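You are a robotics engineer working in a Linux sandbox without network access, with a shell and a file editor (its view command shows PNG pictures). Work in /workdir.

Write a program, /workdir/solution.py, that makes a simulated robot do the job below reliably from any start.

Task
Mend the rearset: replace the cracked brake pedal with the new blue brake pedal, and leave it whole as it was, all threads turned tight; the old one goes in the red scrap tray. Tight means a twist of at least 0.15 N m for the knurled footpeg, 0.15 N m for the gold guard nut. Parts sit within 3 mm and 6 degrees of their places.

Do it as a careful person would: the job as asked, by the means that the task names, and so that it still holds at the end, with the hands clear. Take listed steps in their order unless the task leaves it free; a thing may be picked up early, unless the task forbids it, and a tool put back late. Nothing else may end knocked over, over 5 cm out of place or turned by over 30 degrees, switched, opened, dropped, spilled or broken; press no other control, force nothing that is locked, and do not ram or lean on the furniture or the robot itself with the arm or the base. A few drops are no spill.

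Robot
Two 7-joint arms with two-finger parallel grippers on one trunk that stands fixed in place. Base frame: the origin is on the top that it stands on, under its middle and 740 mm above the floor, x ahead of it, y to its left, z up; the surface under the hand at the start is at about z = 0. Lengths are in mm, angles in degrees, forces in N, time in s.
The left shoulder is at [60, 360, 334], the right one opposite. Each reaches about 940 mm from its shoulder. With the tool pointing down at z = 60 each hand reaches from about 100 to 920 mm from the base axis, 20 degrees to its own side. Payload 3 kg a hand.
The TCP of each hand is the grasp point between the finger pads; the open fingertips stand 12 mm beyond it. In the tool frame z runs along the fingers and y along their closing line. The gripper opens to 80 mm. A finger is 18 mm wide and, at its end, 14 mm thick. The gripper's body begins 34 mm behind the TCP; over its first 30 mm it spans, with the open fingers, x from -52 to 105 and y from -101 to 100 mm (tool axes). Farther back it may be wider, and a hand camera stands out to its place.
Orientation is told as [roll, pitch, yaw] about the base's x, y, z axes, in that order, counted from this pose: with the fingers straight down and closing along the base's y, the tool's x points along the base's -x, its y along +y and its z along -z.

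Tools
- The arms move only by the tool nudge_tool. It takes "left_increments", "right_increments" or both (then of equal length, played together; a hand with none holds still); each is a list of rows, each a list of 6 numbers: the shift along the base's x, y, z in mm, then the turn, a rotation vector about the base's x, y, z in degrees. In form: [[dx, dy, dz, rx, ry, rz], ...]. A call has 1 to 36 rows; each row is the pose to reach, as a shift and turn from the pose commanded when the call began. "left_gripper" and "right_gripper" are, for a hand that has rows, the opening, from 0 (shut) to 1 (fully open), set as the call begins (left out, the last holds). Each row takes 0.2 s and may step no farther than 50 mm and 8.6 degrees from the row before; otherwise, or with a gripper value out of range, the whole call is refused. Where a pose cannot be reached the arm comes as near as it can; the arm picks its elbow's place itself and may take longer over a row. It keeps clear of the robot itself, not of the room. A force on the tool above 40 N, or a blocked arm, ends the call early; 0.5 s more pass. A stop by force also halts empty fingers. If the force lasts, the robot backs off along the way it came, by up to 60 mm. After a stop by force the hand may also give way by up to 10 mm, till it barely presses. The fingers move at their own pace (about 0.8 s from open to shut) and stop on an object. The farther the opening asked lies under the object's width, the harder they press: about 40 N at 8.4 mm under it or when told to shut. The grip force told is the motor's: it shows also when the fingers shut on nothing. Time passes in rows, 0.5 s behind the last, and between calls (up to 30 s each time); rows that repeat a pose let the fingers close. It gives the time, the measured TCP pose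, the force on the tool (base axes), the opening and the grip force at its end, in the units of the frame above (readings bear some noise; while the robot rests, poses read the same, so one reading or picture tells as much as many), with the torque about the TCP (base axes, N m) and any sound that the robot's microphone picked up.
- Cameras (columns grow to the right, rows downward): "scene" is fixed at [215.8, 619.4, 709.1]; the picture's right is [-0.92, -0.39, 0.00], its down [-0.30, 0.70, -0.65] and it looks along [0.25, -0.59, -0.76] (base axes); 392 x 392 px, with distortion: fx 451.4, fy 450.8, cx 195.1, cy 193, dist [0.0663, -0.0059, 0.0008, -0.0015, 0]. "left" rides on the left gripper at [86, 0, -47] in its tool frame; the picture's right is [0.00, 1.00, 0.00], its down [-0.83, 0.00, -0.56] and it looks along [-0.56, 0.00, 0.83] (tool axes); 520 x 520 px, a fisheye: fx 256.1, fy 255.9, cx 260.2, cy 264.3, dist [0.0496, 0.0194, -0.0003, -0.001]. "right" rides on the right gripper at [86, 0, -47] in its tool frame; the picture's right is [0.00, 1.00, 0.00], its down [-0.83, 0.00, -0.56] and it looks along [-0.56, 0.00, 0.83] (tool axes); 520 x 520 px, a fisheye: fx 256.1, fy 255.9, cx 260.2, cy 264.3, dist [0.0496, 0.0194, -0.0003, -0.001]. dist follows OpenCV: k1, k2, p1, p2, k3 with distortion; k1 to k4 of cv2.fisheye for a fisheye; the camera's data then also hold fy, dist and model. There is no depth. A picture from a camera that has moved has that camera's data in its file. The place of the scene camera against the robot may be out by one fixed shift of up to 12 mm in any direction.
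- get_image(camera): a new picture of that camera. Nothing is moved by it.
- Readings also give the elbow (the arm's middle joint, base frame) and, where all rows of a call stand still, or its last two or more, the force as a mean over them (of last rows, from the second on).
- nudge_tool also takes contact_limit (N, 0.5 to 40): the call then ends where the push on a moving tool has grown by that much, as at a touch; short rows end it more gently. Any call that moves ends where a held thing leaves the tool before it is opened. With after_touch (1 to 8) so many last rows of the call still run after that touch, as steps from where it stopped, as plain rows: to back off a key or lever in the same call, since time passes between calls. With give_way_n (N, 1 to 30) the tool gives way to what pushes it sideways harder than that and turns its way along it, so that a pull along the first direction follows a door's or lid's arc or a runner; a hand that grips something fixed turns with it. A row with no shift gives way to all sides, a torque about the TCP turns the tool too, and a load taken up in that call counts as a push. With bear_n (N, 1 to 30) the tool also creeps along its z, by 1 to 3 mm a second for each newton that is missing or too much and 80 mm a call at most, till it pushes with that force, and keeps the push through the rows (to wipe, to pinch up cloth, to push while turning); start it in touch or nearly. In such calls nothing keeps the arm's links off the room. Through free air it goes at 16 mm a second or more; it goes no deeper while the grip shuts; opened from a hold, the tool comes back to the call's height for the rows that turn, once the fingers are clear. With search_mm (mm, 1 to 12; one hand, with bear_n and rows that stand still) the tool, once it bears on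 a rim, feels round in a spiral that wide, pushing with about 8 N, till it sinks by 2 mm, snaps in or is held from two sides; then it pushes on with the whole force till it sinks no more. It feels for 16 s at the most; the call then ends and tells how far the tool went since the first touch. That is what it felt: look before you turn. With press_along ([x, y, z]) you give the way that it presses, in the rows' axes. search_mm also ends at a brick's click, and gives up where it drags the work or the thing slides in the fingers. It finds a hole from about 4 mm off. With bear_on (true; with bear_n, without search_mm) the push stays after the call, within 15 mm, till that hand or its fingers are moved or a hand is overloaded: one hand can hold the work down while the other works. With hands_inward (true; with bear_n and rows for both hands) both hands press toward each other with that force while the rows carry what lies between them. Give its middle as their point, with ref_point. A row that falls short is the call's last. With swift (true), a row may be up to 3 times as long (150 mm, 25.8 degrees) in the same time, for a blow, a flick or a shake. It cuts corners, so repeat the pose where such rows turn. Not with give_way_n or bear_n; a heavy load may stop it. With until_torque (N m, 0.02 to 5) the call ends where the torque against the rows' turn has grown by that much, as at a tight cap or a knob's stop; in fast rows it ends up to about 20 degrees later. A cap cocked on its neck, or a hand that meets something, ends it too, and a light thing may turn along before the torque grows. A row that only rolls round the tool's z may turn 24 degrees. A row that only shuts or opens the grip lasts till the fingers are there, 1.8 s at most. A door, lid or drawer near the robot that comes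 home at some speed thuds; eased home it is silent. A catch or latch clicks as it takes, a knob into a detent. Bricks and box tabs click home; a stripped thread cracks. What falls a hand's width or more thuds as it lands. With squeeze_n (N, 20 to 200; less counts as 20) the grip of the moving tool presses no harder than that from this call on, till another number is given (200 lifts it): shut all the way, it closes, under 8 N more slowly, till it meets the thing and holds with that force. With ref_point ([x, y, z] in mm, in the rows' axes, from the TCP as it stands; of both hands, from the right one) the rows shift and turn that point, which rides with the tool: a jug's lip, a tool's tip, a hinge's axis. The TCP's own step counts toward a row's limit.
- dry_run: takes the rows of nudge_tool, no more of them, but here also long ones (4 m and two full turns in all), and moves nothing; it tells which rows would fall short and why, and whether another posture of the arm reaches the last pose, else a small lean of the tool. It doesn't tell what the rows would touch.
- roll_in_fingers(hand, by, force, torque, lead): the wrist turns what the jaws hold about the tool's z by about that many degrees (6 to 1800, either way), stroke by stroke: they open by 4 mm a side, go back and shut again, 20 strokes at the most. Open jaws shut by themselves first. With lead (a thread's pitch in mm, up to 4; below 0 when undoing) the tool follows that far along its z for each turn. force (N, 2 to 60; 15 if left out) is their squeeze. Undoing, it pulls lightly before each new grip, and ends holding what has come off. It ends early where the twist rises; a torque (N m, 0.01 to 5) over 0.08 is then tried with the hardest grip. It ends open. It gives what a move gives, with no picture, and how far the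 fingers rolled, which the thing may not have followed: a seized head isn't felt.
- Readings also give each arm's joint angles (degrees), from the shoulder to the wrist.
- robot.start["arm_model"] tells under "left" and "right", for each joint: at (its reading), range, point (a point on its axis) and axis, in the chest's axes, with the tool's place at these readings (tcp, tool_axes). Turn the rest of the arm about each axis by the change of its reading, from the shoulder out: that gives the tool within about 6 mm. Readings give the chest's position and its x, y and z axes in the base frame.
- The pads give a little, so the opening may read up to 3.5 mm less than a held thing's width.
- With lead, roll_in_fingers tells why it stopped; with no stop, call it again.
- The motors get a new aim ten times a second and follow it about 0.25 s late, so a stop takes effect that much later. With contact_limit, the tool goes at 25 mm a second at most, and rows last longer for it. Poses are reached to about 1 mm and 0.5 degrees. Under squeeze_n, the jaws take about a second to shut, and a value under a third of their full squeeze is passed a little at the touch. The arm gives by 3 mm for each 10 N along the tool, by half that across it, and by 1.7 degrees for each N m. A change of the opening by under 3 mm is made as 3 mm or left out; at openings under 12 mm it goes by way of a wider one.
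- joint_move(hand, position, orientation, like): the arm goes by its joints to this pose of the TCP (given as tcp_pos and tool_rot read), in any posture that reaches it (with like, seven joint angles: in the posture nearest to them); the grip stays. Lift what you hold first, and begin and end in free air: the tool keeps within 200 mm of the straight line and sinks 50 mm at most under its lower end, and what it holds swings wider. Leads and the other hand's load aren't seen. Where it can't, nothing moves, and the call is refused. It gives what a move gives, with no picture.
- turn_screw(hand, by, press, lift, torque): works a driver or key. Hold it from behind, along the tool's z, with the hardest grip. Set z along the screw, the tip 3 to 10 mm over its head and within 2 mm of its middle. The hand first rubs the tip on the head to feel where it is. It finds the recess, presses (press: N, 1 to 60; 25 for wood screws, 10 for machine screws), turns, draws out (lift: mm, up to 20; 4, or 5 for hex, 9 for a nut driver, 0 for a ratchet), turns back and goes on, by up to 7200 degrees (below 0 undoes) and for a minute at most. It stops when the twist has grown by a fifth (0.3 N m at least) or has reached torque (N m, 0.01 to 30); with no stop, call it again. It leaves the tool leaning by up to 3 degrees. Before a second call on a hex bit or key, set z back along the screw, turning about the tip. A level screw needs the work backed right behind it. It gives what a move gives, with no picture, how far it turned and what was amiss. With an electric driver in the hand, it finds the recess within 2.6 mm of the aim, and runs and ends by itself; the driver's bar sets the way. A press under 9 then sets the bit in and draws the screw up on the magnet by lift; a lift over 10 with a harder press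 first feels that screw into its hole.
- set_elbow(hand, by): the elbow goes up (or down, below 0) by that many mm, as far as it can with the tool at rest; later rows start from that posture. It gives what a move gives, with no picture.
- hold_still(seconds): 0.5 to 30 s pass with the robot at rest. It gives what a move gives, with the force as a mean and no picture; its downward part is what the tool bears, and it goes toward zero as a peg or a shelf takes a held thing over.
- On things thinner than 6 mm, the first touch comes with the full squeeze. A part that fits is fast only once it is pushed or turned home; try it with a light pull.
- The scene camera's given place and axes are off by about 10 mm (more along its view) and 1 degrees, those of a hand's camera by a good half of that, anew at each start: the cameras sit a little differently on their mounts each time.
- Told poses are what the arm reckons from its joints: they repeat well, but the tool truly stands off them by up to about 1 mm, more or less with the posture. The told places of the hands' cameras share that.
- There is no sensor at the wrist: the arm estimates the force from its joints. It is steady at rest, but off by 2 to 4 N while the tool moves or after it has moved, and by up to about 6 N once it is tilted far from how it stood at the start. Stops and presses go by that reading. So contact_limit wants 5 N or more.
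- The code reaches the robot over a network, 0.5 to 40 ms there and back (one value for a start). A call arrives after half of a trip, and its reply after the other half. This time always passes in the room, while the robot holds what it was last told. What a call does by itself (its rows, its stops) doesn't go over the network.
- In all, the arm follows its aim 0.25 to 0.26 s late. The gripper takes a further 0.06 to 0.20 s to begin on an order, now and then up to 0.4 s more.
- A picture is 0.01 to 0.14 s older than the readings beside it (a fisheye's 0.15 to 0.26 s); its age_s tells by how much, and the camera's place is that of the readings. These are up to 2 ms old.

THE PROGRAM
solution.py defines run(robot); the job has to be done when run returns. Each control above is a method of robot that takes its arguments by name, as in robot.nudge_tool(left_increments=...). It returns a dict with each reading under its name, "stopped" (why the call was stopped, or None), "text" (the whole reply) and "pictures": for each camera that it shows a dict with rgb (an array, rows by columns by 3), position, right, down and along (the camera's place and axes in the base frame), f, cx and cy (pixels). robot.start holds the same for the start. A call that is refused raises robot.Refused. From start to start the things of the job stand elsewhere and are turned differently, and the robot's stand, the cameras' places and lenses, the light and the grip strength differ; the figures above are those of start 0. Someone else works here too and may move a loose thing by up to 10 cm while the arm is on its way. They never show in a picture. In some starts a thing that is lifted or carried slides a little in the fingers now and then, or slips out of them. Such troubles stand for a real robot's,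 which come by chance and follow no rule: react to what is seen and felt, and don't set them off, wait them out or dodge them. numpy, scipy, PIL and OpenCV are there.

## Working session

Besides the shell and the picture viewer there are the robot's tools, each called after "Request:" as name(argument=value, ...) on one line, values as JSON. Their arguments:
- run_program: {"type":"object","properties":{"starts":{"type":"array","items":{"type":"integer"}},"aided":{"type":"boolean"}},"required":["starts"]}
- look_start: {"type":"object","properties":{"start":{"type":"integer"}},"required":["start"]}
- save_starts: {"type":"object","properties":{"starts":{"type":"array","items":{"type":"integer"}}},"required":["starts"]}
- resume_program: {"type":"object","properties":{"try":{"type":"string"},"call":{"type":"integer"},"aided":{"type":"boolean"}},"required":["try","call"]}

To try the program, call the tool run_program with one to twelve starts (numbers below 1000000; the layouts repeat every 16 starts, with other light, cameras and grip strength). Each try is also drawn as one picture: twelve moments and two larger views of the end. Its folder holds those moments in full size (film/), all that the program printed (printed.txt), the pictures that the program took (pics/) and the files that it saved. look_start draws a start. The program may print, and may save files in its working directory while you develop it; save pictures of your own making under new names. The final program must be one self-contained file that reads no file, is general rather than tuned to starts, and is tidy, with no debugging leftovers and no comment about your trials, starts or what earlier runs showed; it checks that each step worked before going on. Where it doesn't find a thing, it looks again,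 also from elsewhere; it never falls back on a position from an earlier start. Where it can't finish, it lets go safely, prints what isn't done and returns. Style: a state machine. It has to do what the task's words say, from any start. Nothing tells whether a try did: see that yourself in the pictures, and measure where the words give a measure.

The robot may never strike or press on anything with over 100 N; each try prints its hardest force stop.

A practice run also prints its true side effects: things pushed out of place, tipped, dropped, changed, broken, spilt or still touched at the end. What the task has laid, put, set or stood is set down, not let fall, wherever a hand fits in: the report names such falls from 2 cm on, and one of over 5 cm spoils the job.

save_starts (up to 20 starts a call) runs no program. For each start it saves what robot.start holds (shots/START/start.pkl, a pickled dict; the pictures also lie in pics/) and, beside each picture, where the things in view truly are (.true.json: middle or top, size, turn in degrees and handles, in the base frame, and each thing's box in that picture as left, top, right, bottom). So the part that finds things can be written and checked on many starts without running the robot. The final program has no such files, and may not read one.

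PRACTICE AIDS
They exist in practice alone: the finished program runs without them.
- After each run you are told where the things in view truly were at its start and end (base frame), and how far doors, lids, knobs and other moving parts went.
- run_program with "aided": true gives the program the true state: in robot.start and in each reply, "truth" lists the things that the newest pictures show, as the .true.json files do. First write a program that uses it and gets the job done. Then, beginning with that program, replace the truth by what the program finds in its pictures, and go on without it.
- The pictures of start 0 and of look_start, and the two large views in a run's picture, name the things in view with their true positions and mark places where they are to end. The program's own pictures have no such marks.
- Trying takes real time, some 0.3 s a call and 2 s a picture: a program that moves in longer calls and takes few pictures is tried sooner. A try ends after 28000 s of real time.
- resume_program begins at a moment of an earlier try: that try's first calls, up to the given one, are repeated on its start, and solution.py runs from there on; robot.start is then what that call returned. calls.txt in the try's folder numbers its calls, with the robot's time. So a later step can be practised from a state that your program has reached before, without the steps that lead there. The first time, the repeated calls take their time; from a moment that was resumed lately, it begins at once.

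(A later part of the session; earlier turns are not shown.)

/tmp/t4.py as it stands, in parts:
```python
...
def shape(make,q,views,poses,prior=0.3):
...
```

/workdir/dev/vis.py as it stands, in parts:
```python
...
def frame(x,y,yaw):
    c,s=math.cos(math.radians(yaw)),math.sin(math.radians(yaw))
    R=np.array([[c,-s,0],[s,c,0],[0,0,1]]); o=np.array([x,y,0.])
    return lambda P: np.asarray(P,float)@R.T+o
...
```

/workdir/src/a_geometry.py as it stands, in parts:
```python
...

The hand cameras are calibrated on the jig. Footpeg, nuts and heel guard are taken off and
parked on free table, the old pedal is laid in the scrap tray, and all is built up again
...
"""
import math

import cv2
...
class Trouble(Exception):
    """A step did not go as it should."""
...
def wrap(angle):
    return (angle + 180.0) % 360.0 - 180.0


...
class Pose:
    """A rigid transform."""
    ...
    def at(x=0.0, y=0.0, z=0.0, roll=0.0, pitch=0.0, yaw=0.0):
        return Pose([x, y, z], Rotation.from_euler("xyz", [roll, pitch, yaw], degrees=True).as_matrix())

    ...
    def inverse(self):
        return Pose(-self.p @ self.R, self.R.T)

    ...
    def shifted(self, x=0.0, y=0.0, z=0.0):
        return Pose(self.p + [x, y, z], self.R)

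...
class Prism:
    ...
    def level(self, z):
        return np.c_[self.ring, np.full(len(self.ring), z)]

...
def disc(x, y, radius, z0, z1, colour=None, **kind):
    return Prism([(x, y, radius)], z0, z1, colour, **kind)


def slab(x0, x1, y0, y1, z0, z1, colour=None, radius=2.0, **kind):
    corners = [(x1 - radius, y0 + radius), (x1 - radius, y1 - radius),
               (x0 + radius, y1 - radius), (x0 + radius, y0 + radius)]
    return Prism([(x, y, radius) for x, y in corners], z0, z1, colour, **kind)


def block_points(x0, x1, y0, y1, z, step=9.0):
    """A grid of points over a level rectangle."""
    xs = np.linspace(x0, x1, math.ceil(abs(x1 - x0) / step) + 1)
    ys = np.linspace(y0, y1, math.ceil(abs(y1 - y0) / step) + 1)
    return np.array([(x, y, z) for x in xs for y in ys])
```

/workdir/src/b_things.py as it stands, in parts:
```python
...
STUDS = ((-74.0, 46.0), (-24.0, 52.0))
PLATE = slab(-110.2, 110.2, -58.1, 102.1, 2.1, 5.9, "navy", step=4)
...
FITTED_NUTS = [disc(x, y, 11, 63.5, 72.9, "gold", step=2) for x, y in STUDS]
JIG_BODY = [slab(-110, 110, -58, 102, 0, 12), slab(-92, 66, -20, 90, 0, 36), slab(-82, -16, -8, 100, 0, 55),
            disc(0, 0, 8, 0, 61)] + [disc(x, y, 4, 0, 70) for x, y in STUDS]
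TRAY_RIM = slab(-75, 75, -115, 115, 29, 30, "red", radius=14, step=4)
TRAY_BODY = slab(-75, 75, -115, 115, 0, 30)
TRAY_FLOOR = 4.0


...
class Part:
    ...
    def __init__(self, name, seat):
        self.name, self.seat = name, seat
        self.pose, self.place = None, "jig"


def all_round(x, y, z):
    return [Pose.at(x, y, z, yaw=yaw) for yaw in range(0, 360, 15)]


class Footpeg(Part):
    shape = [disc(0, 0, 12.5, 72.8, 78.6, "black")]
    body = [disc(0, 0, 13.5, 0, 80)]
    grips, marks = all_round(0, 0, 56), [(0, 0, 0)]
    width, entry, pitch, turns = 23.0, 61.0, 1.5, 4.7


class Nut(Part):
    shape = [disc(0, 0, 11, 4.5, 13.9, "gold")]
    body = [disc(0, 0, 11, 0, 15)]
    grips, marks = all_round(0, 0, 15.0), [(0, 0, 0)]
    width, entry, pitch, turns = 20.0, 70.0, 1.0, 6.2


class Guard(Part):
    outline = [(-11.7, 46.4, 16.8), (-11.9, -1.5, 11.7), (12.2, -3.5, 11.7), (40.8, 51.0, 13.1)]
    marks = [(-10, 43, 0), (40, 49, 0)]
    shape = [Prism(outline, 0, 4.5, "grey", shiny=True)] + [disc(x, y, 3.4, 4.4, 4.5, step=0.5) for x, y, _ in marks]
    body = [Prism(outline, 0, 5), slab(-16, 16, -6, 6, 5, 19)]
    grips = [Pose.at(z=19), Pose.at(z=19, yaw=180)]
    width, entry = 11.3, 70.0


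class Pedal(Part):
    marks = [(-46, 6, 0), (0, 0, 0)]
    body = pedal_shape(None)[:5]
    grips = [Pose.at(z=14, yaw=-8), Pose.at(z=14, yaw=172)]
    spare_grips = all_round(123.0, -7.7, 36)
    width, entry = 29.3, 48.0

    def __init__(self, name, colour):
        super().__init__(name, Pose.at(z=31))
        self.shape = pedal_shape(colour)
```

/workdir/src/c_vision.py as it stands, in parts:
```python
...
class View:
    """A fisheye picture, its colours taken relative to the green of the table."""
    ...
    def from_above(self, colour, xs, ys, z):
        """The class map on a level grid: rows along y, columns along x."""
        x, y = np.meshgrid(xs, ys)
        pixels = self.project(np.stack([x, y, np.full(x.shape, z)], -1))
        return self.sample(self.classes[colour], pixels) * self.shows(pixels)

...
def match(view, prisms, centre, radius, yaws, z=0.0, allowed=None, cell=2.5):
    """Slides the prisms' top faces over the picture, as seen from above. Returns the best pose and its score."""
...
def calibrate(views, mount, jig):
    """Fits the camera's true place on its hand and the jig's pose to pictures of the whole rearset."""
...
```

```bash
cd /workdir && cat > src/d_arm.py <<'EOF'
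# ---------------------------------------------------------------------------- moving

def finger_points(opening):
    """Points under the fingers, in the hand frame."""
    return np.vstack([block_points(-9, 9, side * opening / 2, side * (opening / 2 + out), z, step=4)
                      for side in (1, -1) for out, z in ((14, -12), (45, 10))])


PALM_POINTS = np.vstack([block_points(-32, 32, -104, 104, 34), block_points(-105, 0, -28, 28, 32),
                         block_points(0, 52, -50, 50, 50)])


class Arm:
    """One arm with its gripper and camera.

    here and all aims are (x, y, z, roll, pitch, yaw), with a yaw that runs on past half a
    turn as the wrist does. Twist is the yaw counted from the middle of the wrist's range.
    """
    NEAR, FAR, TWIST = 328.0, 770.0, 145.0
    HIGH = 430.0

    def __init__(self, robot, name):
        self.robot, self.name, self.side = robot, name, 1 if name == "left" else -1
        self.shoulder = np.array([60.0, 360.0 * self.side])
        self.mount, self.jig, self.resting = Pose.at(), None, False
        self.here = self.opening = None
        self.read(robot.start)

    def read(self, reply):
        position, angles = reply[f"{self.name}_tcp_pos"], reply[f"{self.name}_tool_rot"]
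        rough = self.polar(position)[1] + self.side * reply[f"{self.name}_joint angles"][6]
        self.here = np.r_[position, angles[:2], rough + wrap(angles[2] - rough)]
        self.opening = reply[f"{self.name}_opening"]
        return reply

    @property
    def pose(self):
        return Pose.at(*self.here)

    def polar(self, point):
        x, y = point[0] - self.shoulder[0], point[1] - self.shoulder[1]
        return math.hypot(x, y), math.degrees(math.atan2(y, x))

    def mid_yaw(self, point):
        return self.polar(point)[1] - 45 * self.side

    def twist(self, pose):
        return wrap(pose.yaw - self.mid_yaw(pose.p))

    def aim(self, pose):
        return np.r_[pose.p, pose.angles[:2], self.mid_yaw(pose.p) + self.twist(pose)]

    def strain(self, pose):
        """How hard pose is to reach: 0 with ease, infinite where it can't be."""
        radius, twist = self.polar(pose.p)[0], abs(self.twist(pose))
        if not self.NEAR <= radius <= self.FAR or twist > self.TWIST:
            return math.inf
        return 4 * max(0, 360 - radius, radius - 720) + max(0, twist - 100)

    def within_reach(self, pose):
        radius = self.polar(pose.p)[0]
        place = self.shoulder + (pose.p[:2] - self.shoulder) * np.clip(radius, self.NEAR + 5, self.FAR) / radius
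        twist = np.clip(self.twist(pose), -self.TWIST, self.TWIST)
        return Pose.at(*place, pose.p[2], yaw=self.mid_yaw(place) + twist)

    def route(self, start, end, step=40.0):
        """Aims from start to end, on an arc round the shoulder."""
        a, b = np.r_[self.polar(start), start[2:]], np.r_[self.polar(end), end[2:]]
        length = math.hypot(b[0] - a[0], math.radians(b[1] - a[1]) * max(a[0], b[0]), b[2] - a[2])
        count = max(1, math.ceil(length / step), math.ceil(np.linalg.norm(b[3:] - a[3:]) / 7.5))
        aims = np.linspace(a, b, count + 1)[1:]
        bearing = np.radians(aims[:, 1])
        aims[:, :2] = self.shoulder + aims[:, :1] * np.c_[np.cos(bearing), np.sin(bearing)]
        return aims

    def rows(self, aims):
        """Rows count from the measured pose, so each call also takes out the error left by the last."""
        origin, poses = self.pose, [Pose.at(*aim) for aim in aims]
        return [np.r_[pose.p - origin.p, Rotation.from_matrix(pose.R @ origin.R.T).as_rotvec(degrees=True)].tolist()
                for pose in poses]

    def play(self, aims, **options):
        self.resting = False
        options[f"{self.name}_increments"] = self.rows(aims)
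        return self.read(self.robot.nudge_tool(**options))["stopped"]

    def go(self, aim, step=40.0):
        """A move through free air."""
        for _ in range(3):
            aims = self.route(self.here, aim, step)
            for first in range(0, len(aims), 22):
                stretch = aims[first:first + 22]
                stop = self.play([*stretch, stretch[-1]])
                if stop:
                    raise Trouble(f"the {self.name} arm was stopped: {stop}")
                if np.linalg.norm(self.here - stretch[-1]) > 15:
                    raise Trouble(f"the {self.name} arm can't reach its aim")
            if np.linalg.norm(self.here - aim) < 2.5:
                return
        raise Trouble(f"the {self.name} arm falls short of its aim")

    def at_height(self, z):
        return np.r_[self.here[:2], z, self.here[3:]]

    def feel(self, aim, step, limit=6.0):
        """A slow move that ends at a touch. Tells whether there was one."""
        return bool(self.play(self.route(self.here, aim, max(step, abs(aim[2] - self.here[2]) / 35)),
                              contact_limit=limit))

    def jaws(self, opening):
        if abs(opening - self.opening) > 1.5:
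            self.play([self.here], squeeze_n=200, **{f"{self.name}_gripper": min(1.0, opening / 80)})

    def roll(self, by, pitch, **options):
        """Winds the wrist back and rolls what is between the jaws. Returns why it stopped, and the angle."""
        self.go(np.r_[self.here[:5], self.mid_yaw(self.here) + math.copysign(90, by)])
        reply = self.read(self.robot.roll_in_fingers(hand=self.name, by=by, lead=math.copysign(pitch, by), **options))
        return reply["stopped"] or "", abs(reply.get("fingers rolled", 0))

    def look(self):
        self.read(self.robot.hold_still(seconds=0.5))
        return View(self.robot.get_image(camera=self.name)["pictures"][self.name], self.mount)

    def rest(self):
        """Up, and out to the arm's own side."""
        if not self.resting:
            self.go(self.at_height(self.HIGH))
            self.go(self.aim(Pose.at(430, 620 * self.side, self.HIGH, yaw=35 * self.side)))
            self.resting = True


EOF
cat > src/e_bench.py <<'EOF'
class Bench:
    """A map of the heights on the table. Bodies are pairs of prisms and their pose."""
    CELL = 5.0
    XS, YS = np.arange(-100, 900, CELL), np.arange(-850, 850, CELL)
    MARGINS = (5, 15, 25)

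    def __init__(self, views, bodies):
        """What is neither green nor a known body is taken to rise steeply from its near edge."""
        bare = self.paint(bodies, 15) > 0
        for view in views:
            bare |= view.from_above("table", self.XS, self.YS, 0) > 0.6
        unknown = cv2.morphologyEx(np.uint8(~bare), cv2.MORPH_OPEN, np.ones((3, 3), np.uint8))
        inward = cv2.distanceTransform(unknown, cv2.DIST_L2, 5) * self.CELL
        onward = np.zeros(unknown.shape)
        for column in range(unknown.shape[1]):
            onward[:, column] = (onward[:, column - 1] + self.CELL) * unknown[:, column]
        self.clutter = np.minimum(280, 2 * np.where(inward <= 25, inward, np.maximum(inward, onward)))
        self.heights = self.room = None

    def cells(self, points):
        index = np.rint((np.asarray(points)[..., :2] - [self.XS[0], self.YS[0]]) / self.CELL).astype(int)
        return np.clip(index[..., 1], 0, len(self.YS) - 1), np.clip(index[..., 0], 0, len(self.XS) - 1)

    def grown(self, heights, margin):
        size = 2 * round(margin / self.CELL) + 1
        return cv2.dilate(heights, cv2.getStructuringElement(cv2.MORPH_ELLIPSE, (size, size)))

    def paint(self, bodies, margin=0):
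        heights = np.zeros((len(self.YS), len(self.XS)))
        solids = [pose(prism.corners()) for prisms, pose in bodies for prism in prisms]
        for corners in sorted(solids, key=lambda solid: solid[:, 2].max()):
            rows, columns = self.cells(corners)
            cv2.fillConvexPoly(heights, cv2.convexHull(np.int32(np.c_[columns, rows])), corners[:, 2].max() + 2)
        return self.grown(heights, margin)

    def set(self, bodies):
        heights = np.maximum(self.clutter, self.paint(bodies))
        self.heights = [self.grown(heights, margin) for margin in self.MARGINS]
        self.room = cv2.distanceTransform(np.uint8(heights == 0), cv2.DIST_L2, 5) * self.CELL

    def rise_needed(self, points, level=1):
        """By how much the points have to go up to be clear of everything."""
        return (self.heights[level][self.cells(points)] - points[:, 2]).max()

    def squeeze(self, points):
        """How tight a place the points are in: 0 with room all round, infinite where they touch."""
        tight = [self.rise_needed(points, level) > 0 for level in range(len(self.MARGINS))]
        return math.inf if tight[0] else 60.0 * sum(tight)


EOF
python3 - <<'EOF'
import re
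s=open('/workdir/src/b_things.py').read()
s=s.replace('''TRAY_RIM = slab(-75, 75, -115, 115, 29, 30, "red", radius=14, step=4)
TRAY_BODY = slab(-75, 75, -115, 115, 0, 30)
TRAY_FLOOR = 4.0
''','''TRAY = [slab(-75, 75, -115, 115, 7, 30, "red", radius=14, step=4)]
TRAY_FLOOR = 4.0
ROBOT_BODY = [disc(0, 0, 70, 0, 900, step=8)] + [disc(60, y, 105, 0, 420, step=8) for y in (-360, 360)]
''')
open('/workdir/src/b_things.py','w').write(s)
EOF
cat > src/f_job.py <<'EOF'
# ---------------------------------------------------------------------------- the job

class State(enum.Enum):
    SURVEY = enum.auto()
    PLAN = enum.auto()
    SIGHT = enum.auto()
    SEARCH = enum.auto()
    GRASP = enum.auto()
    UNSCREW = enum.auto()
    LIFT = enum.auto()
    CARRY = enum.auto()
    LAY = enum.auto()
    MOUNT = enum.auto()
    TIGHTEN = enum.auto()
    RELEASE = enum.auto()
    INSPECT = enum.auto()
    RECOVER = enum.auto()
    GIVE_UP = enum.auto()
    DONE = enum.auto()


class Job:
    """The state machine. Each state is a method of the same name that returns the next state."""
    TROUBLES = 3
    TORQUE = 0.3

    def __init__(self, robot):
        self.arms = [Arm(robot, "right"), Arm(robot, "left")]
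        self.footpeg = Footpeg("footpeg", Pose.at(z=47))
        self.nuts = [Nut(f"guard nut {i + 1}", Pose.at(x, y, 59)) for i, (x, y) in enumerate(STUDS)]
        self.guard = Guard("heel guard", Pose.at(-64, 3, 54))
        self.old, self.new = Pedal("cracked pedal", "rust"), Pedal("blue pedal", "blue")
        kept = [self.footpeg, *self.nuts, self.guard]
        self.parts = kept + [self.old, self.new]
        self.errands = ([(part, "table") for part in kept] + [(self.old, "tray"), (self.new, "jig")]
                        + [(part, "jig") for part in reversed(kept)])
        self.jig = self.tray = self.bench = None
        self.arm = self.part = self.grip = self.goal = self.bound_for = None
        self.troubles = 0

    def run(self):
        state = State.SURVEY
        while state is not State.DONE:
            try:
                state = getattr(self, state.name.lower())()
            except (Trouble, self.arms[0].robot.Refused) as trouble:
                print(f"{state.name.lower()}: {trouble}")
                self.troubles += 1
                state = State.RECOVER if self.troubles <= self.TROUBLES else State.GIVE_UP

    # ------------------------------------------------------------------------ getting about

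    def bodies(self, without=None):
        return ([(ROBOT_BODY, Pose.at()), (JIG_BODY, self.jig), (TRAY, self.tray)]
                + [(part.body, part.pose) for part in self.parts if part is not without and part.place != "hand"])

    def take_arm(self, arm):
        for other in self.arms:
            if other is not arm:
                other.rest()
        self.arm = arm

    def hand_points(self):
        """The underside of the working hand and of its load, in the hand frame."""
        points = [PALM_POINTS, finger_points(self.arm.opening)]
        if self.part and self.part.place == "hand":
            points += [self.grip.inverse()(prism.corners()[::3]) for prism in self.part.body]
        return np.vstack(points)

    def travel(self, pose):
        """Up to the least height that clears all on the way, across, and down to pose."""
        self.bench.set(self.bodies())
        arm, points = self.arm, self.hand_points()
        start, end = arm.here, arm.aim(pose)
        hub = arm.aim(arm.within_reach(Pose.at(*self.jig([0, 20, 0]), yaw=start[5])))
        ways = [[end], [np.r_[start[:3], end[3:]], end], [np.r_[end[:3], start[3:]], end],
                [hub, np.r_[hub[:3], end[3:]], end]]
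        options = []
        for way in ways:
            if any(abs(aim[5] - arm.mid_yaw(aim)) > arm.TWIST + 5 for aim in way[:-1]):
                continue
            aims = np.vstack([start] + [arm.route(a, b, 15) for a, b in zip([start] + way, way)])
            floor = max(aim[2] + self.bench.rise_needed(Pose.at(*aim)(points), 0) for aim in aims)
            options.append((max(floor + 10, start[2], end[2]) + 10 * len(way), len(options), way))
        height, _, way = min(options)
        height -= 10 * len(way)
        if height > arm.HIGH + 5:
            raise Trouble("there is no clear way")
        for aim in [arm.at_height(height)] + [np.r_[aim[:2], height, aim[3:]] for aim in way] + [end]:
            if np.linalg.norm(aim - arm.here) > 2:
                arm.go(aim)

    def look_from(self, pose):
        """A picture from pose, or from as near to it as the hand safely gets."""
        pose = self.arm.within_reach(pose)
        self.bench.set(self.bodies())
        self.travel(pose.shifted(z=max(0, self.bench.rise_needed(pose(self.hand_points()), 0) + 10)))
        return self.arm.look()

    def overviews(self):
        """Pictures of the whole table from high up, taken one by one as they are asked for."""
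        arm = self.arm
        for x, y, z, yaw in ((300, 0, 330, 0), (310, -260, 310, -45), (330, 50, 310, -180)):
            aim = arm.aim(arm.within_reach(Pose.at(x, y * arm.side, z, yaw=yaw * arm.side)))
            arm.go(arm.at_height(max(z, arm.here[2])))
            arm.go(np.r_[aim[:2], arm.here[2], aim[3:]])
            arm.go(aim)
            yield arm.look()

    # ------------------------------------------------------------------------ planning

    def seat(self, part, arm):
        return arm.jig * part.seat

    def ease(self, part, arm, hand, place):
        """The cost of holding part with the hand at this pose; infinite where that can't be."""
        if part.pitch and place == "jig":
            hand = Pose.at(*hand.p, yaw=arm.mid_yaw(hand.p))
        cost = arm.strain(hand)
        if cost < math.inf:
            fingers = [finger_points(part.width + 18)] if place == "table" else []
            tightness = self.bench.squeeze(hand(np.vstack([PALM_POINTS] + fingers)))
            cost += tightness if place == "table" or tightness == math.inf else 0
        return cost

    def spots(self, part):
        """Poses on bare table for part: near, but out of the way of what is still to come."""
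        x, y = np.meshgrid(self.bench.XS[::4], self.bench.YS[::4])
        places = np.c_[x.ravel(), y.ravel()]
        places = places[self.bench.room[self.bench.cells(places)] > 30]
        cost = np.linalg.norm(places - part.pose.p[:2], axis=1)
        busy = [(self.jig.p, None), (self.tray([0, 40, 0]), None), (self.tray([0, -40, 0]), None)]
        busy += [(other.pose(grip.p), other) for other in self.parts if other is not part and other.place == "table"
                 for grip in [other.grips[0], *other.spare_grips[:1]]]
        for point, other in busy:
            gap = 165 if self.footpeg in (part, other) else 110
            cost += 4 * np.maximum(0, gap - np.linalg.norm(places - point[:2], axis=1))
        footprint = np.vstack([prism.level(0)[::4] for prism in part.body])
        for place in places[np.argsort(cost)[:400]]:
            for turn in sorted(range(-165, 181, 15), key=abs):
                pose = Pose.at(*place, yaw=part.pose.yaw + turn)
                if self.bench.room[self.bench.cells(pose(footprint))].min() > 22:
                    yield pose

    def goals(self, part, place, arm, grip):
        if place == "table":
            return self.spots(part)
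        if place == "tray":
            return [self.tray * Pose.at(x, 0, TRAY_FLOOR, yaw=yaw) * Pose.at(-38.5, 4)
                    for x in (0, -15, 15) for yaw in (90, -90)]
        seat = self.seat(part, arm)
        return [Pose.at(*seat.p, yaw=arm.mid_yaw(seat.p) + 90 - grip.yaw) if part.pitch else seat]

    def holds(self, part, pose, place, grips):
        """The arms and grips that can take part from pose, the handiest first."""
        options = []
        for arm in self.arms:
            for grip in grips:
                hand = pose * grip
                cost = self.ease(part, arm, hand, place)
                if cost < math.inf:
                    change = 0.1 * abs(wrap(hand.yaw - arm.here[5])) if arm is self.arm else 60
                    options.append((cost + change, len(options), arm, grip))
        return [(arm, grip) for _, _, arm, grip in sorted(options)]

    def goal_for(self, part, place, arm, grip):
        """Where this arm and grip can bring part straight away; None if nowhere."""
        limit = 60 if place == "table" else math.inf
        return next((goal for goal in self.goals(part, place, arm, grip)
                     if self.ease(part, arm, goal * grip, place) < limit), None)

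    def stopover_for(self, part, place, arm, grip):
        """A pose on the table from which another arm or grip can bring part to place."""
        for spot in self.spots(part):
            if self.ease(part, arm, spot * grip, "table") < 60:
                for other, next_grip in self.holds(part, spot, "table", part.grips):
                    if (self.ease(part, other, spot * next_grip, "table") < 60
                            and self.goal_for(part, place, other, next_grip)):
                        return spot
        return None

    # ------------------------------------------------------------------------ finding

    def find(self, shape, view, centre, radius, yaws=range(0, 360, 6), z=0.0, cell=2.5):
        """The pose of shape in view, or None."""
        pose, score = match(view, shape, centre, radius, yaws, z, cell=cell)
        if score < 0.3:
            return None
        pose, agreement = fit([view], shape, pose, LEVEL if len(yaws) > 1 else LEVEL[:2])
        return pose if agreement > 0.3 else None

    def find_anywhere(self, name, shape, views):
        for view in views:
            pose = self.find(shape, view, (290, 0), 420, cell=3.5)
            if pose:
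                return pose
        raise Trouble(f"the {name} is not to be seen")

    # ------------------------------------------------------------------------ states

    def survey(self):
        """Calibrates each hand's camera on the jig, finds the things and maps the table."""
        for arm in self.arms:
            arm.go(arm.at_height(arm.HIGH))
        views = []
        for arm in self.arms:
            self.take_arm(arm)
            arm.mount = Pose.at()
            own = list(self.overviews())
            found = [match(view, [PLATE] + FITTED_NUTS, (260, 0), 260, range(0, 360, 5), cell=4) for view in own]
            arm.mount, self.jig, _ = calibrate(own, arm.mount, max(found, key=lambda result: result[1])[0])
            for part in self.parts:
                part.pose = self.jig * part.seat
            self.tray = self.find_anywhere("tray", TRAY, own + views)
            self.new.pose, self.new.place = self.find_anywhere("blue pedal", self.new.shape, own + views), "table"
            self.bench = Bench(own + views, self.bodies())
            for twist, ahead, z in ((-135, 20, 160), (-45, 45, 160), (45, 0, 160), (135, 30, 160))[::arm.side]:
                centre = self.jig([-15, 22, z])
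                own.append(self.look_from(Pose.at(*centre, yaw=arm.mid_yaw(centre) + twist) * Pose.at(ahead)))
            arm.mount, arm.jig, agreement = calibrate(own, arm.mount, self.jig)
            if agreement < 0.5:
                raise Trouble(f"the {arm.name} camera's pictures don't fit the jig")
            views += own
        self.jig = self.arm.jig
        self.bench = Bench(views, self.bodies())
        return State.PLAN

    def plan(self):
        """Picks the next errand, and the arm and grip for it."""
        while self.errands and self.errands[0][0].place == self.errands[0][1]:
            self.errands.pop(0)
        if not self.errands:
            return State.INSPECT
        part, place = self.errands[0]
        self.bench.set(self.bodies(without=part))
        for finder, grips in ((self.goal_for, part.grips), (self.stopover_for, [*part.grips, *part.spare_grips])):
            for arm, grip in self.holds(part, part.pose, part.place, grips):
                if finder(part, place, arm, grip):
                    self.take_arm(arm)
                    self.part, self.grip = part, grip
                    return State.GRASP if part.place == "jig" else State.SIGHT
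        raise Trouble(f"no hand can bring the {part.name} to the {place}")

    def sight(self):
        """Looks at the part from close by, just before it is taken."""
        part = self.part
        top = max(prism.z1 for prism in part.body)
        view = self.look_from((part.pose * self.grip * Pose.at(45)).shifted(z=top + 55 - self.grip.p[2]))
        yaws = [part.pose.yaw] if part.pitch else range(0, 360, 6)
        pose = self.find(part.shape, view, part.pose.p, 35, yaws, part.pose.p[2], cell=1.5 if part.pitch else 2.5)
        if not pose:
            return State.SEARCH
        change, part.pose = part.pose.inverse() * pose, pose
        return State.PLAN if np.linalg.norm(change.p) > 8 or abs(change.yaw) > 8 else State.GRASP

    def search(self):
        part = self.part
        part.pose = self.find_anywhere(part.name, part.shape, self.overviews())
        return State.PLAN

    def grasp(self):
        arm, part = self.arm, self.part
        if part.place == "jig":
            part.pose = self.seat(part, arm)
            if part.pitch:
                self.grip = Pose.at(*self.grip.p, yaw=arm.mid_yaw(part.pose.p) - 90 - part.pose.yaw)
        hand = part.pose * self.grip
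        arm.jaws(part.width + 18)
        self.travel(hand.shifted(z=40))
        for height in (8, 0):
            if arm.feel(arm.aim(hand.shifted(z=height)), 4, limit=9):
                raise Trouble(f"the fingers met something above the {part.name}")
        true_grip = part.pose.inverse() * arm.pose
        arm.jaws(0)
        if abs(arm.opening - part.width) > 3:
            raise Trouble(f"the jaws shut to {arm.opening} mm on the {part.name}")
        self.grip = part.settled(self.grip, true_grip)
        return State.UNSCREW if part.pitch and part.place == "jig" else State.LIFT

    def unscrew(self):
        arm, part = self.arm, self.part
        for _ in range(6):
            stop, _ = arm.roll(-1800, part.pitch, force=35)
            if "come off" in stop:
                arm.jaws(0)
                return State.LIFT
            if stop:
                break
        raise Trouble(f"the {part.name} doesn't come off: {stop}")

    def lift(self):
        arm, part = self.arm, self.part
        clear = (75 if part.place == "jig" else 15) + self.grip.p[2]
        part.place = "hand"
        if arm.feel(arm.at_height(max(clear, arm.here[2] + 10)), 4, limit=15):
            raise Trouble(f"the {part.name} is stuck")
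        self.check_hold()
        return State.CARRY

    def check_hold(self):
        if abs(self.arm.opening - self.part.width) > 4:
            raise Trouble(f"the {self.part.name} has left the fingers")

    def carry(self):
        arm, part, place = self.arm, self.part, self.errands[0][1]
        self.bench.set(self.bodies())
        self.goal = self.goal_for(part, place, arm, self.grip) if part.proper(self.grip) else None
        self.bound_for = place if self.goal else "table"
        self.goal = self.goal or self.stopover_for(part, place, arm, self.grip)
        if not self.goal:
            raise Trouble(f"there is no place for the {part.name}")
        above = part.entry + 16 - self.goal.p[2] if self.bound_for == "jig" else 14
        self.travel((self.goal * self.grip).shifted(z=above))
        self.check_hold()
        return State.MOUNT if self.bound_for == "jig" else State.LAY

    def lay(self):
        """Sets the part down by touch."""
        hand = self.goal * self.grip
        if not self.arm.feel(self.arm.aim(hand.shifted(z=-10)), 1.2):
            raise Trouble(f"the {self.part.name} touches nothing")
        self.check_hold()
        if self.arm.here[2] > hand.p[2] + 6:
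            raise Trouble(f"something lies under the {self.part.name}")
        return State.RELEASE

    def mount(self):
        """Lowers the part over its studs; where it lands on them it tries again a little aside."""
        arm, part = self.arm, self.part
        for x, y in PROBES:
            hand = self.goal.shifted(x, y) * self.grip
            entry = hand.shifted(z=part.entry - self.goal.p[2])
            for height in (12, 9, 6.5, 4.5, 3):
                arm.play([arm.aim(entry.shifted(z=height))])
            touched = arm.feel(arm.aim(entry.shifted(z=-part.sink - 4)), 1.0)
            self.check_hold()
            if touched and arm.here[2] < entry.p[2] - part.sink + 2:
                return State.TIGHTEN if part.pitch else State.RELEASE
            arm.go(arm.aim(entry.shifted(z=15)))
        raise Trouble(f"the {part.name} doesn't go over its stud")

    def tighten(self):
        arm, part = self.arm, self.part
        part.place, total = "jig", 0
        for _ in range(6):
            stop, angle = arm.roll(1800, part.pitch, force=15, torque=self.TORQUE)
            total += angle
            if stop:
                break
        if "torque asked" not in stop or total < (part.turns - 1.5) * 360:
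            raise Trouble(f"the {part.name} is not tight after {total / 360:.1f} turns: {stop}")
        return State.RELEASE

    def release(self):
        arm, part = self.arm, self.part
        part.place = self.bound_for
        part.pose = self.seat(part, arm) if part.place == "jig" else self.goal
        arm.jaws(part.width + 18)
        arm.go(arm.at_height(arm.here[2] + 45), step=15)
        return State.PLAN

    def inspect(self):
        centre = self.jig([0, 10, 190])
        self.look_from(Pose.at(*centre, yaw=self.arm.mid_yaw(centre)) * Pose.at(20))
        for arm in self.arms:
            arm.rest()
        return State.DONE

    def recover(self):
        return State.GIVE_UP

    def give_up(self):
        print("Not done:", ", ".join(f"{part.name} to the {place}" for part, place in self.errands))
        return State.DONE


PROBES = [(0, 0)] + [(radius * math.cos(angle), radius * math.sin(angle)) for radius, count in ((0.7, 6), (1.4, 10))
                     for angle in np.linspace(0, 2 * math.pi, count, endpoint=False)]


def run(robot):
    Job(robot).run()
EOF
python3 - <<'EOF'
s=open('/workdir/src/a_geometry.py').read()
s=s.replace("import math\n","import enum\nimport math\n")
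open('/workdir/src/a_geometry.py','w').write(s)
s=open('/workdir/src/b_things.py').read()
s=s.replace('''        self.pose, self.place = None, "jig"
''','''        self.pose, self.place = None, "jig"

    def settled(self, planned, met):
        """The grip once the jaws have shut; their grooves centre what is round."""
        return Pose([*planned.p[:2], met.p[2]], met.R)

    def proper(self, grip):
        return np.linalg.norm(grip.p[:2]) < 20
''')
s=s.replace("width, entry, pitch, turns = 23.0, 61.0, 1.5, 4.7","width, entry, sink, pitch, turns = 23.0, 61.0, 5.0, 1.5, 4.7")
s=s.replace("width, entry, pitch, turns = 20.0, 70.0, 1.0, 6.2","width, entry, sink, pitch, turns = 20.5, 70.0, 4.5, 1.0, 6.2")
s=s.replace('''    width, entry = 11.3, 70.0
''','''    width, entry, sink = 11.3, 70.0, 16.0

    def settled(self, planned, met):
        return Pose([met.p[0], 0, met.p[2]], planned.R @ Pose.at(0, 0, 0, *met.angles[:2]).R)
''')
s=s.replace("width, entry = 29.3, 48.0","width, entry, sink = 29.3, 48.0, 17.0")
open('/workdir/src/b_things.py','w').write(s)
EOF
cat > dev/spy.py <<'EOF'


# ---- development wrapper
import pickle as _pk, time as _tm, traceback as _tb
np.set_printoptions(suppress=True, linewidth=220)
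def _P(p): return None if p is None else np.r_[p.p, p.angles].round(2).tolist()
class Spy:
    def __init__(s, robot):
        s.robot, s.start, s.Refused = robot, robot.start, robot.Refused
        s.f = open("log.txt", "w", buffering=1); s.n = 0; s.job = None; s.state = ""; s.t = 0; s.meta = []; s.truth = None
    def log(s, *a): print(*a, file=s.f)
    def __getattr__(s, name):
        def call(**kw):
            try: r = getattr(s.robot, name)(**kw)
            except s.Refused as e:
                s.log("REFUSED", name, e); raise
            s.n += 1; s.t = r.get("time_s", s.t)
            if name == "get_image":
                j = s.job; arm = next(a for a in j.arms if a.name == kw["camera"]) if kw["camera"] != "scene" else j.arm
                s.truth = r.get("truth")
                s.meta.append(dict(n=s.n, cam=kw["camera"], state=s.state, part=j.part and j.part.name, here=arm.here, open=arm.opening, mount=_P(arm.mount), jig=_P(arm.jig), grip=_P(j.grip), truth=s.truth,
                                   poses={p.name: (_P(p.pose), p.place) for p in j.parts}, pic={k: v for k, v in r["pictures"][kw["camera"]].items() if k != "rgb"}))
                _pk.dump(s.meta, open("meta.pkl", "wb"))
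                s.log("  %d PIC %s" % (s.n, kw["camera"]))
                if s.truth and j.part:
                    key = j.part.name.split()[-1] if "nut" not in j.part.name else "nut"
                    for t in s.truth:
                        if key in t["name"] and "centre" in t and (key != "pedal" or j.part.name[:4] == t["name"][:4]) and (key != "guard" or "heel" in t["name"]):
                            s.log("      T", t["name"], t["centre"], t["yaw"], t["tilt"], t["foot_top_z"])
                return r
            if name == "dry_run":
                s.log("  %d dry" % s.n, {k: v for k, v in r.items() if k != "text"}); return r
            h = kw.get("hand") or next((k.split("_")[0] for k in kw if k.endswith("_increments")), None)
            if h:
                rows = kw.get(h + "_increments"); opt = {k.replace(h + "_", ""): (round(v, 2) if isinstance(v, float) else v) for k, v in kw.items() if not k.endswith("_increments") and k != "hand"}
                skip = ("stopped", "text", "time_s", "truth", "pictures", "chest", "left_", "right_", "arm_model")
                ex = {k[:40]: str(v)[:90] for k, v in r.items() if not k.startswith(skip) and "joints allow" not in k}
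                s.log("  %d %.0f %s %s" % (s.n, s.t, h[0].upper(), name[:4]), "%dx%s" % (len(rows), np.round(rows[-1], 1).tolist()) if rows else "", opt or "", "->", r[h + "_tcp_pos"], r[h + "_tool_rot"],
                      "F", r[h + "_force"], "op", r[h + "_opening"], "j", np.round(r[h + "_joint angles"]).astype(int).tolist(), (r["stopped"] or "")[:150], ex or "")
            return r
        return call
def run(robot):
    spy = Spy(robot); job = spy.job = Job(spy); t0 = _tm.time()
    def wrapped(name, method):
        def state():
            spy.state = name; c0 = _tm.process_time()
            spy.log(name.upper(), job.part.name if job.part else "", "t=%.0f" % spy.t)
            try: nxt = method()
            except Trouble as e:
                spy.log("TROUBLE", e); raise
            if name == "survey":
                for a in job.arms: spy.log("   cal", a.name, _P(a.mount), _P(a.jig))
            if name in ("plan", "sight", "grasp", "carry", "search") and job.part:
                spy.log("   =", job.arm.name, job.part.name, job.part.place, "pose", _P(job.part.pose), "grip", _P(job.grip), "goal", _P(job.goal), job.bound_for, "cpu %.1f" % (_tm.process_time() - c0))
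            DEV(job, spy, name, nxt)
            return nxt
        return state
    for st in State:
        if st is not State.DONE: setattr(job, st.name.lower(), wrapped(st.name.lower(), getattr(job, st.name.lower())))
    try: SETUP(job, spy); job.run()
    except StopIteration: pass
    except Exception:
        spy.log(_tb.format_exc()); print(_tb.format_exc()[-600:])
    print("sim %.0f real %.0f calls %d" % (spy.t, _tm.time() - t0, spy.n))
def DEV(job, spy, name, nxt): pass
def SETUP(job, spy): pass
EOF
cat > dev/build.sh <<'EOF'
#!/bin/bash
# usage: build.sh [final | hookfile]
cd /workdir
if [ "$1" = final ]; then cat src/[a-z]_*.py > solution.py
else cat src/[a-z]_*.py dev/spy.py $1 > solution.py; fi
python3 -m pyflakes solution.py 2>/dev/null; python3 -c "import ast;ast.parse(open('solution.py').read())" && wc -l solution.py
EOF
chmod +x dev/build.sh
cat > /tmp/hook1.py <<'EOF'
def DEV(job, spy, name, nxt):
    if name == "survey":
        a = job.arm
        for p in (Pose.at(120, -230, 14, yaw=0), Pose.at(200, 100, 60, yaw=-90), Pose.at(300, -100, 60, yaw=-90)):
            r = spy.dry_run(**{a.name + "_increments": a.rows([a.aim(p)])}); spy.log(r["text"])
        raise StopIteration
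EOF
dev/build.sh /tmp/hook1.py
```

```text
1051 solution.py
```

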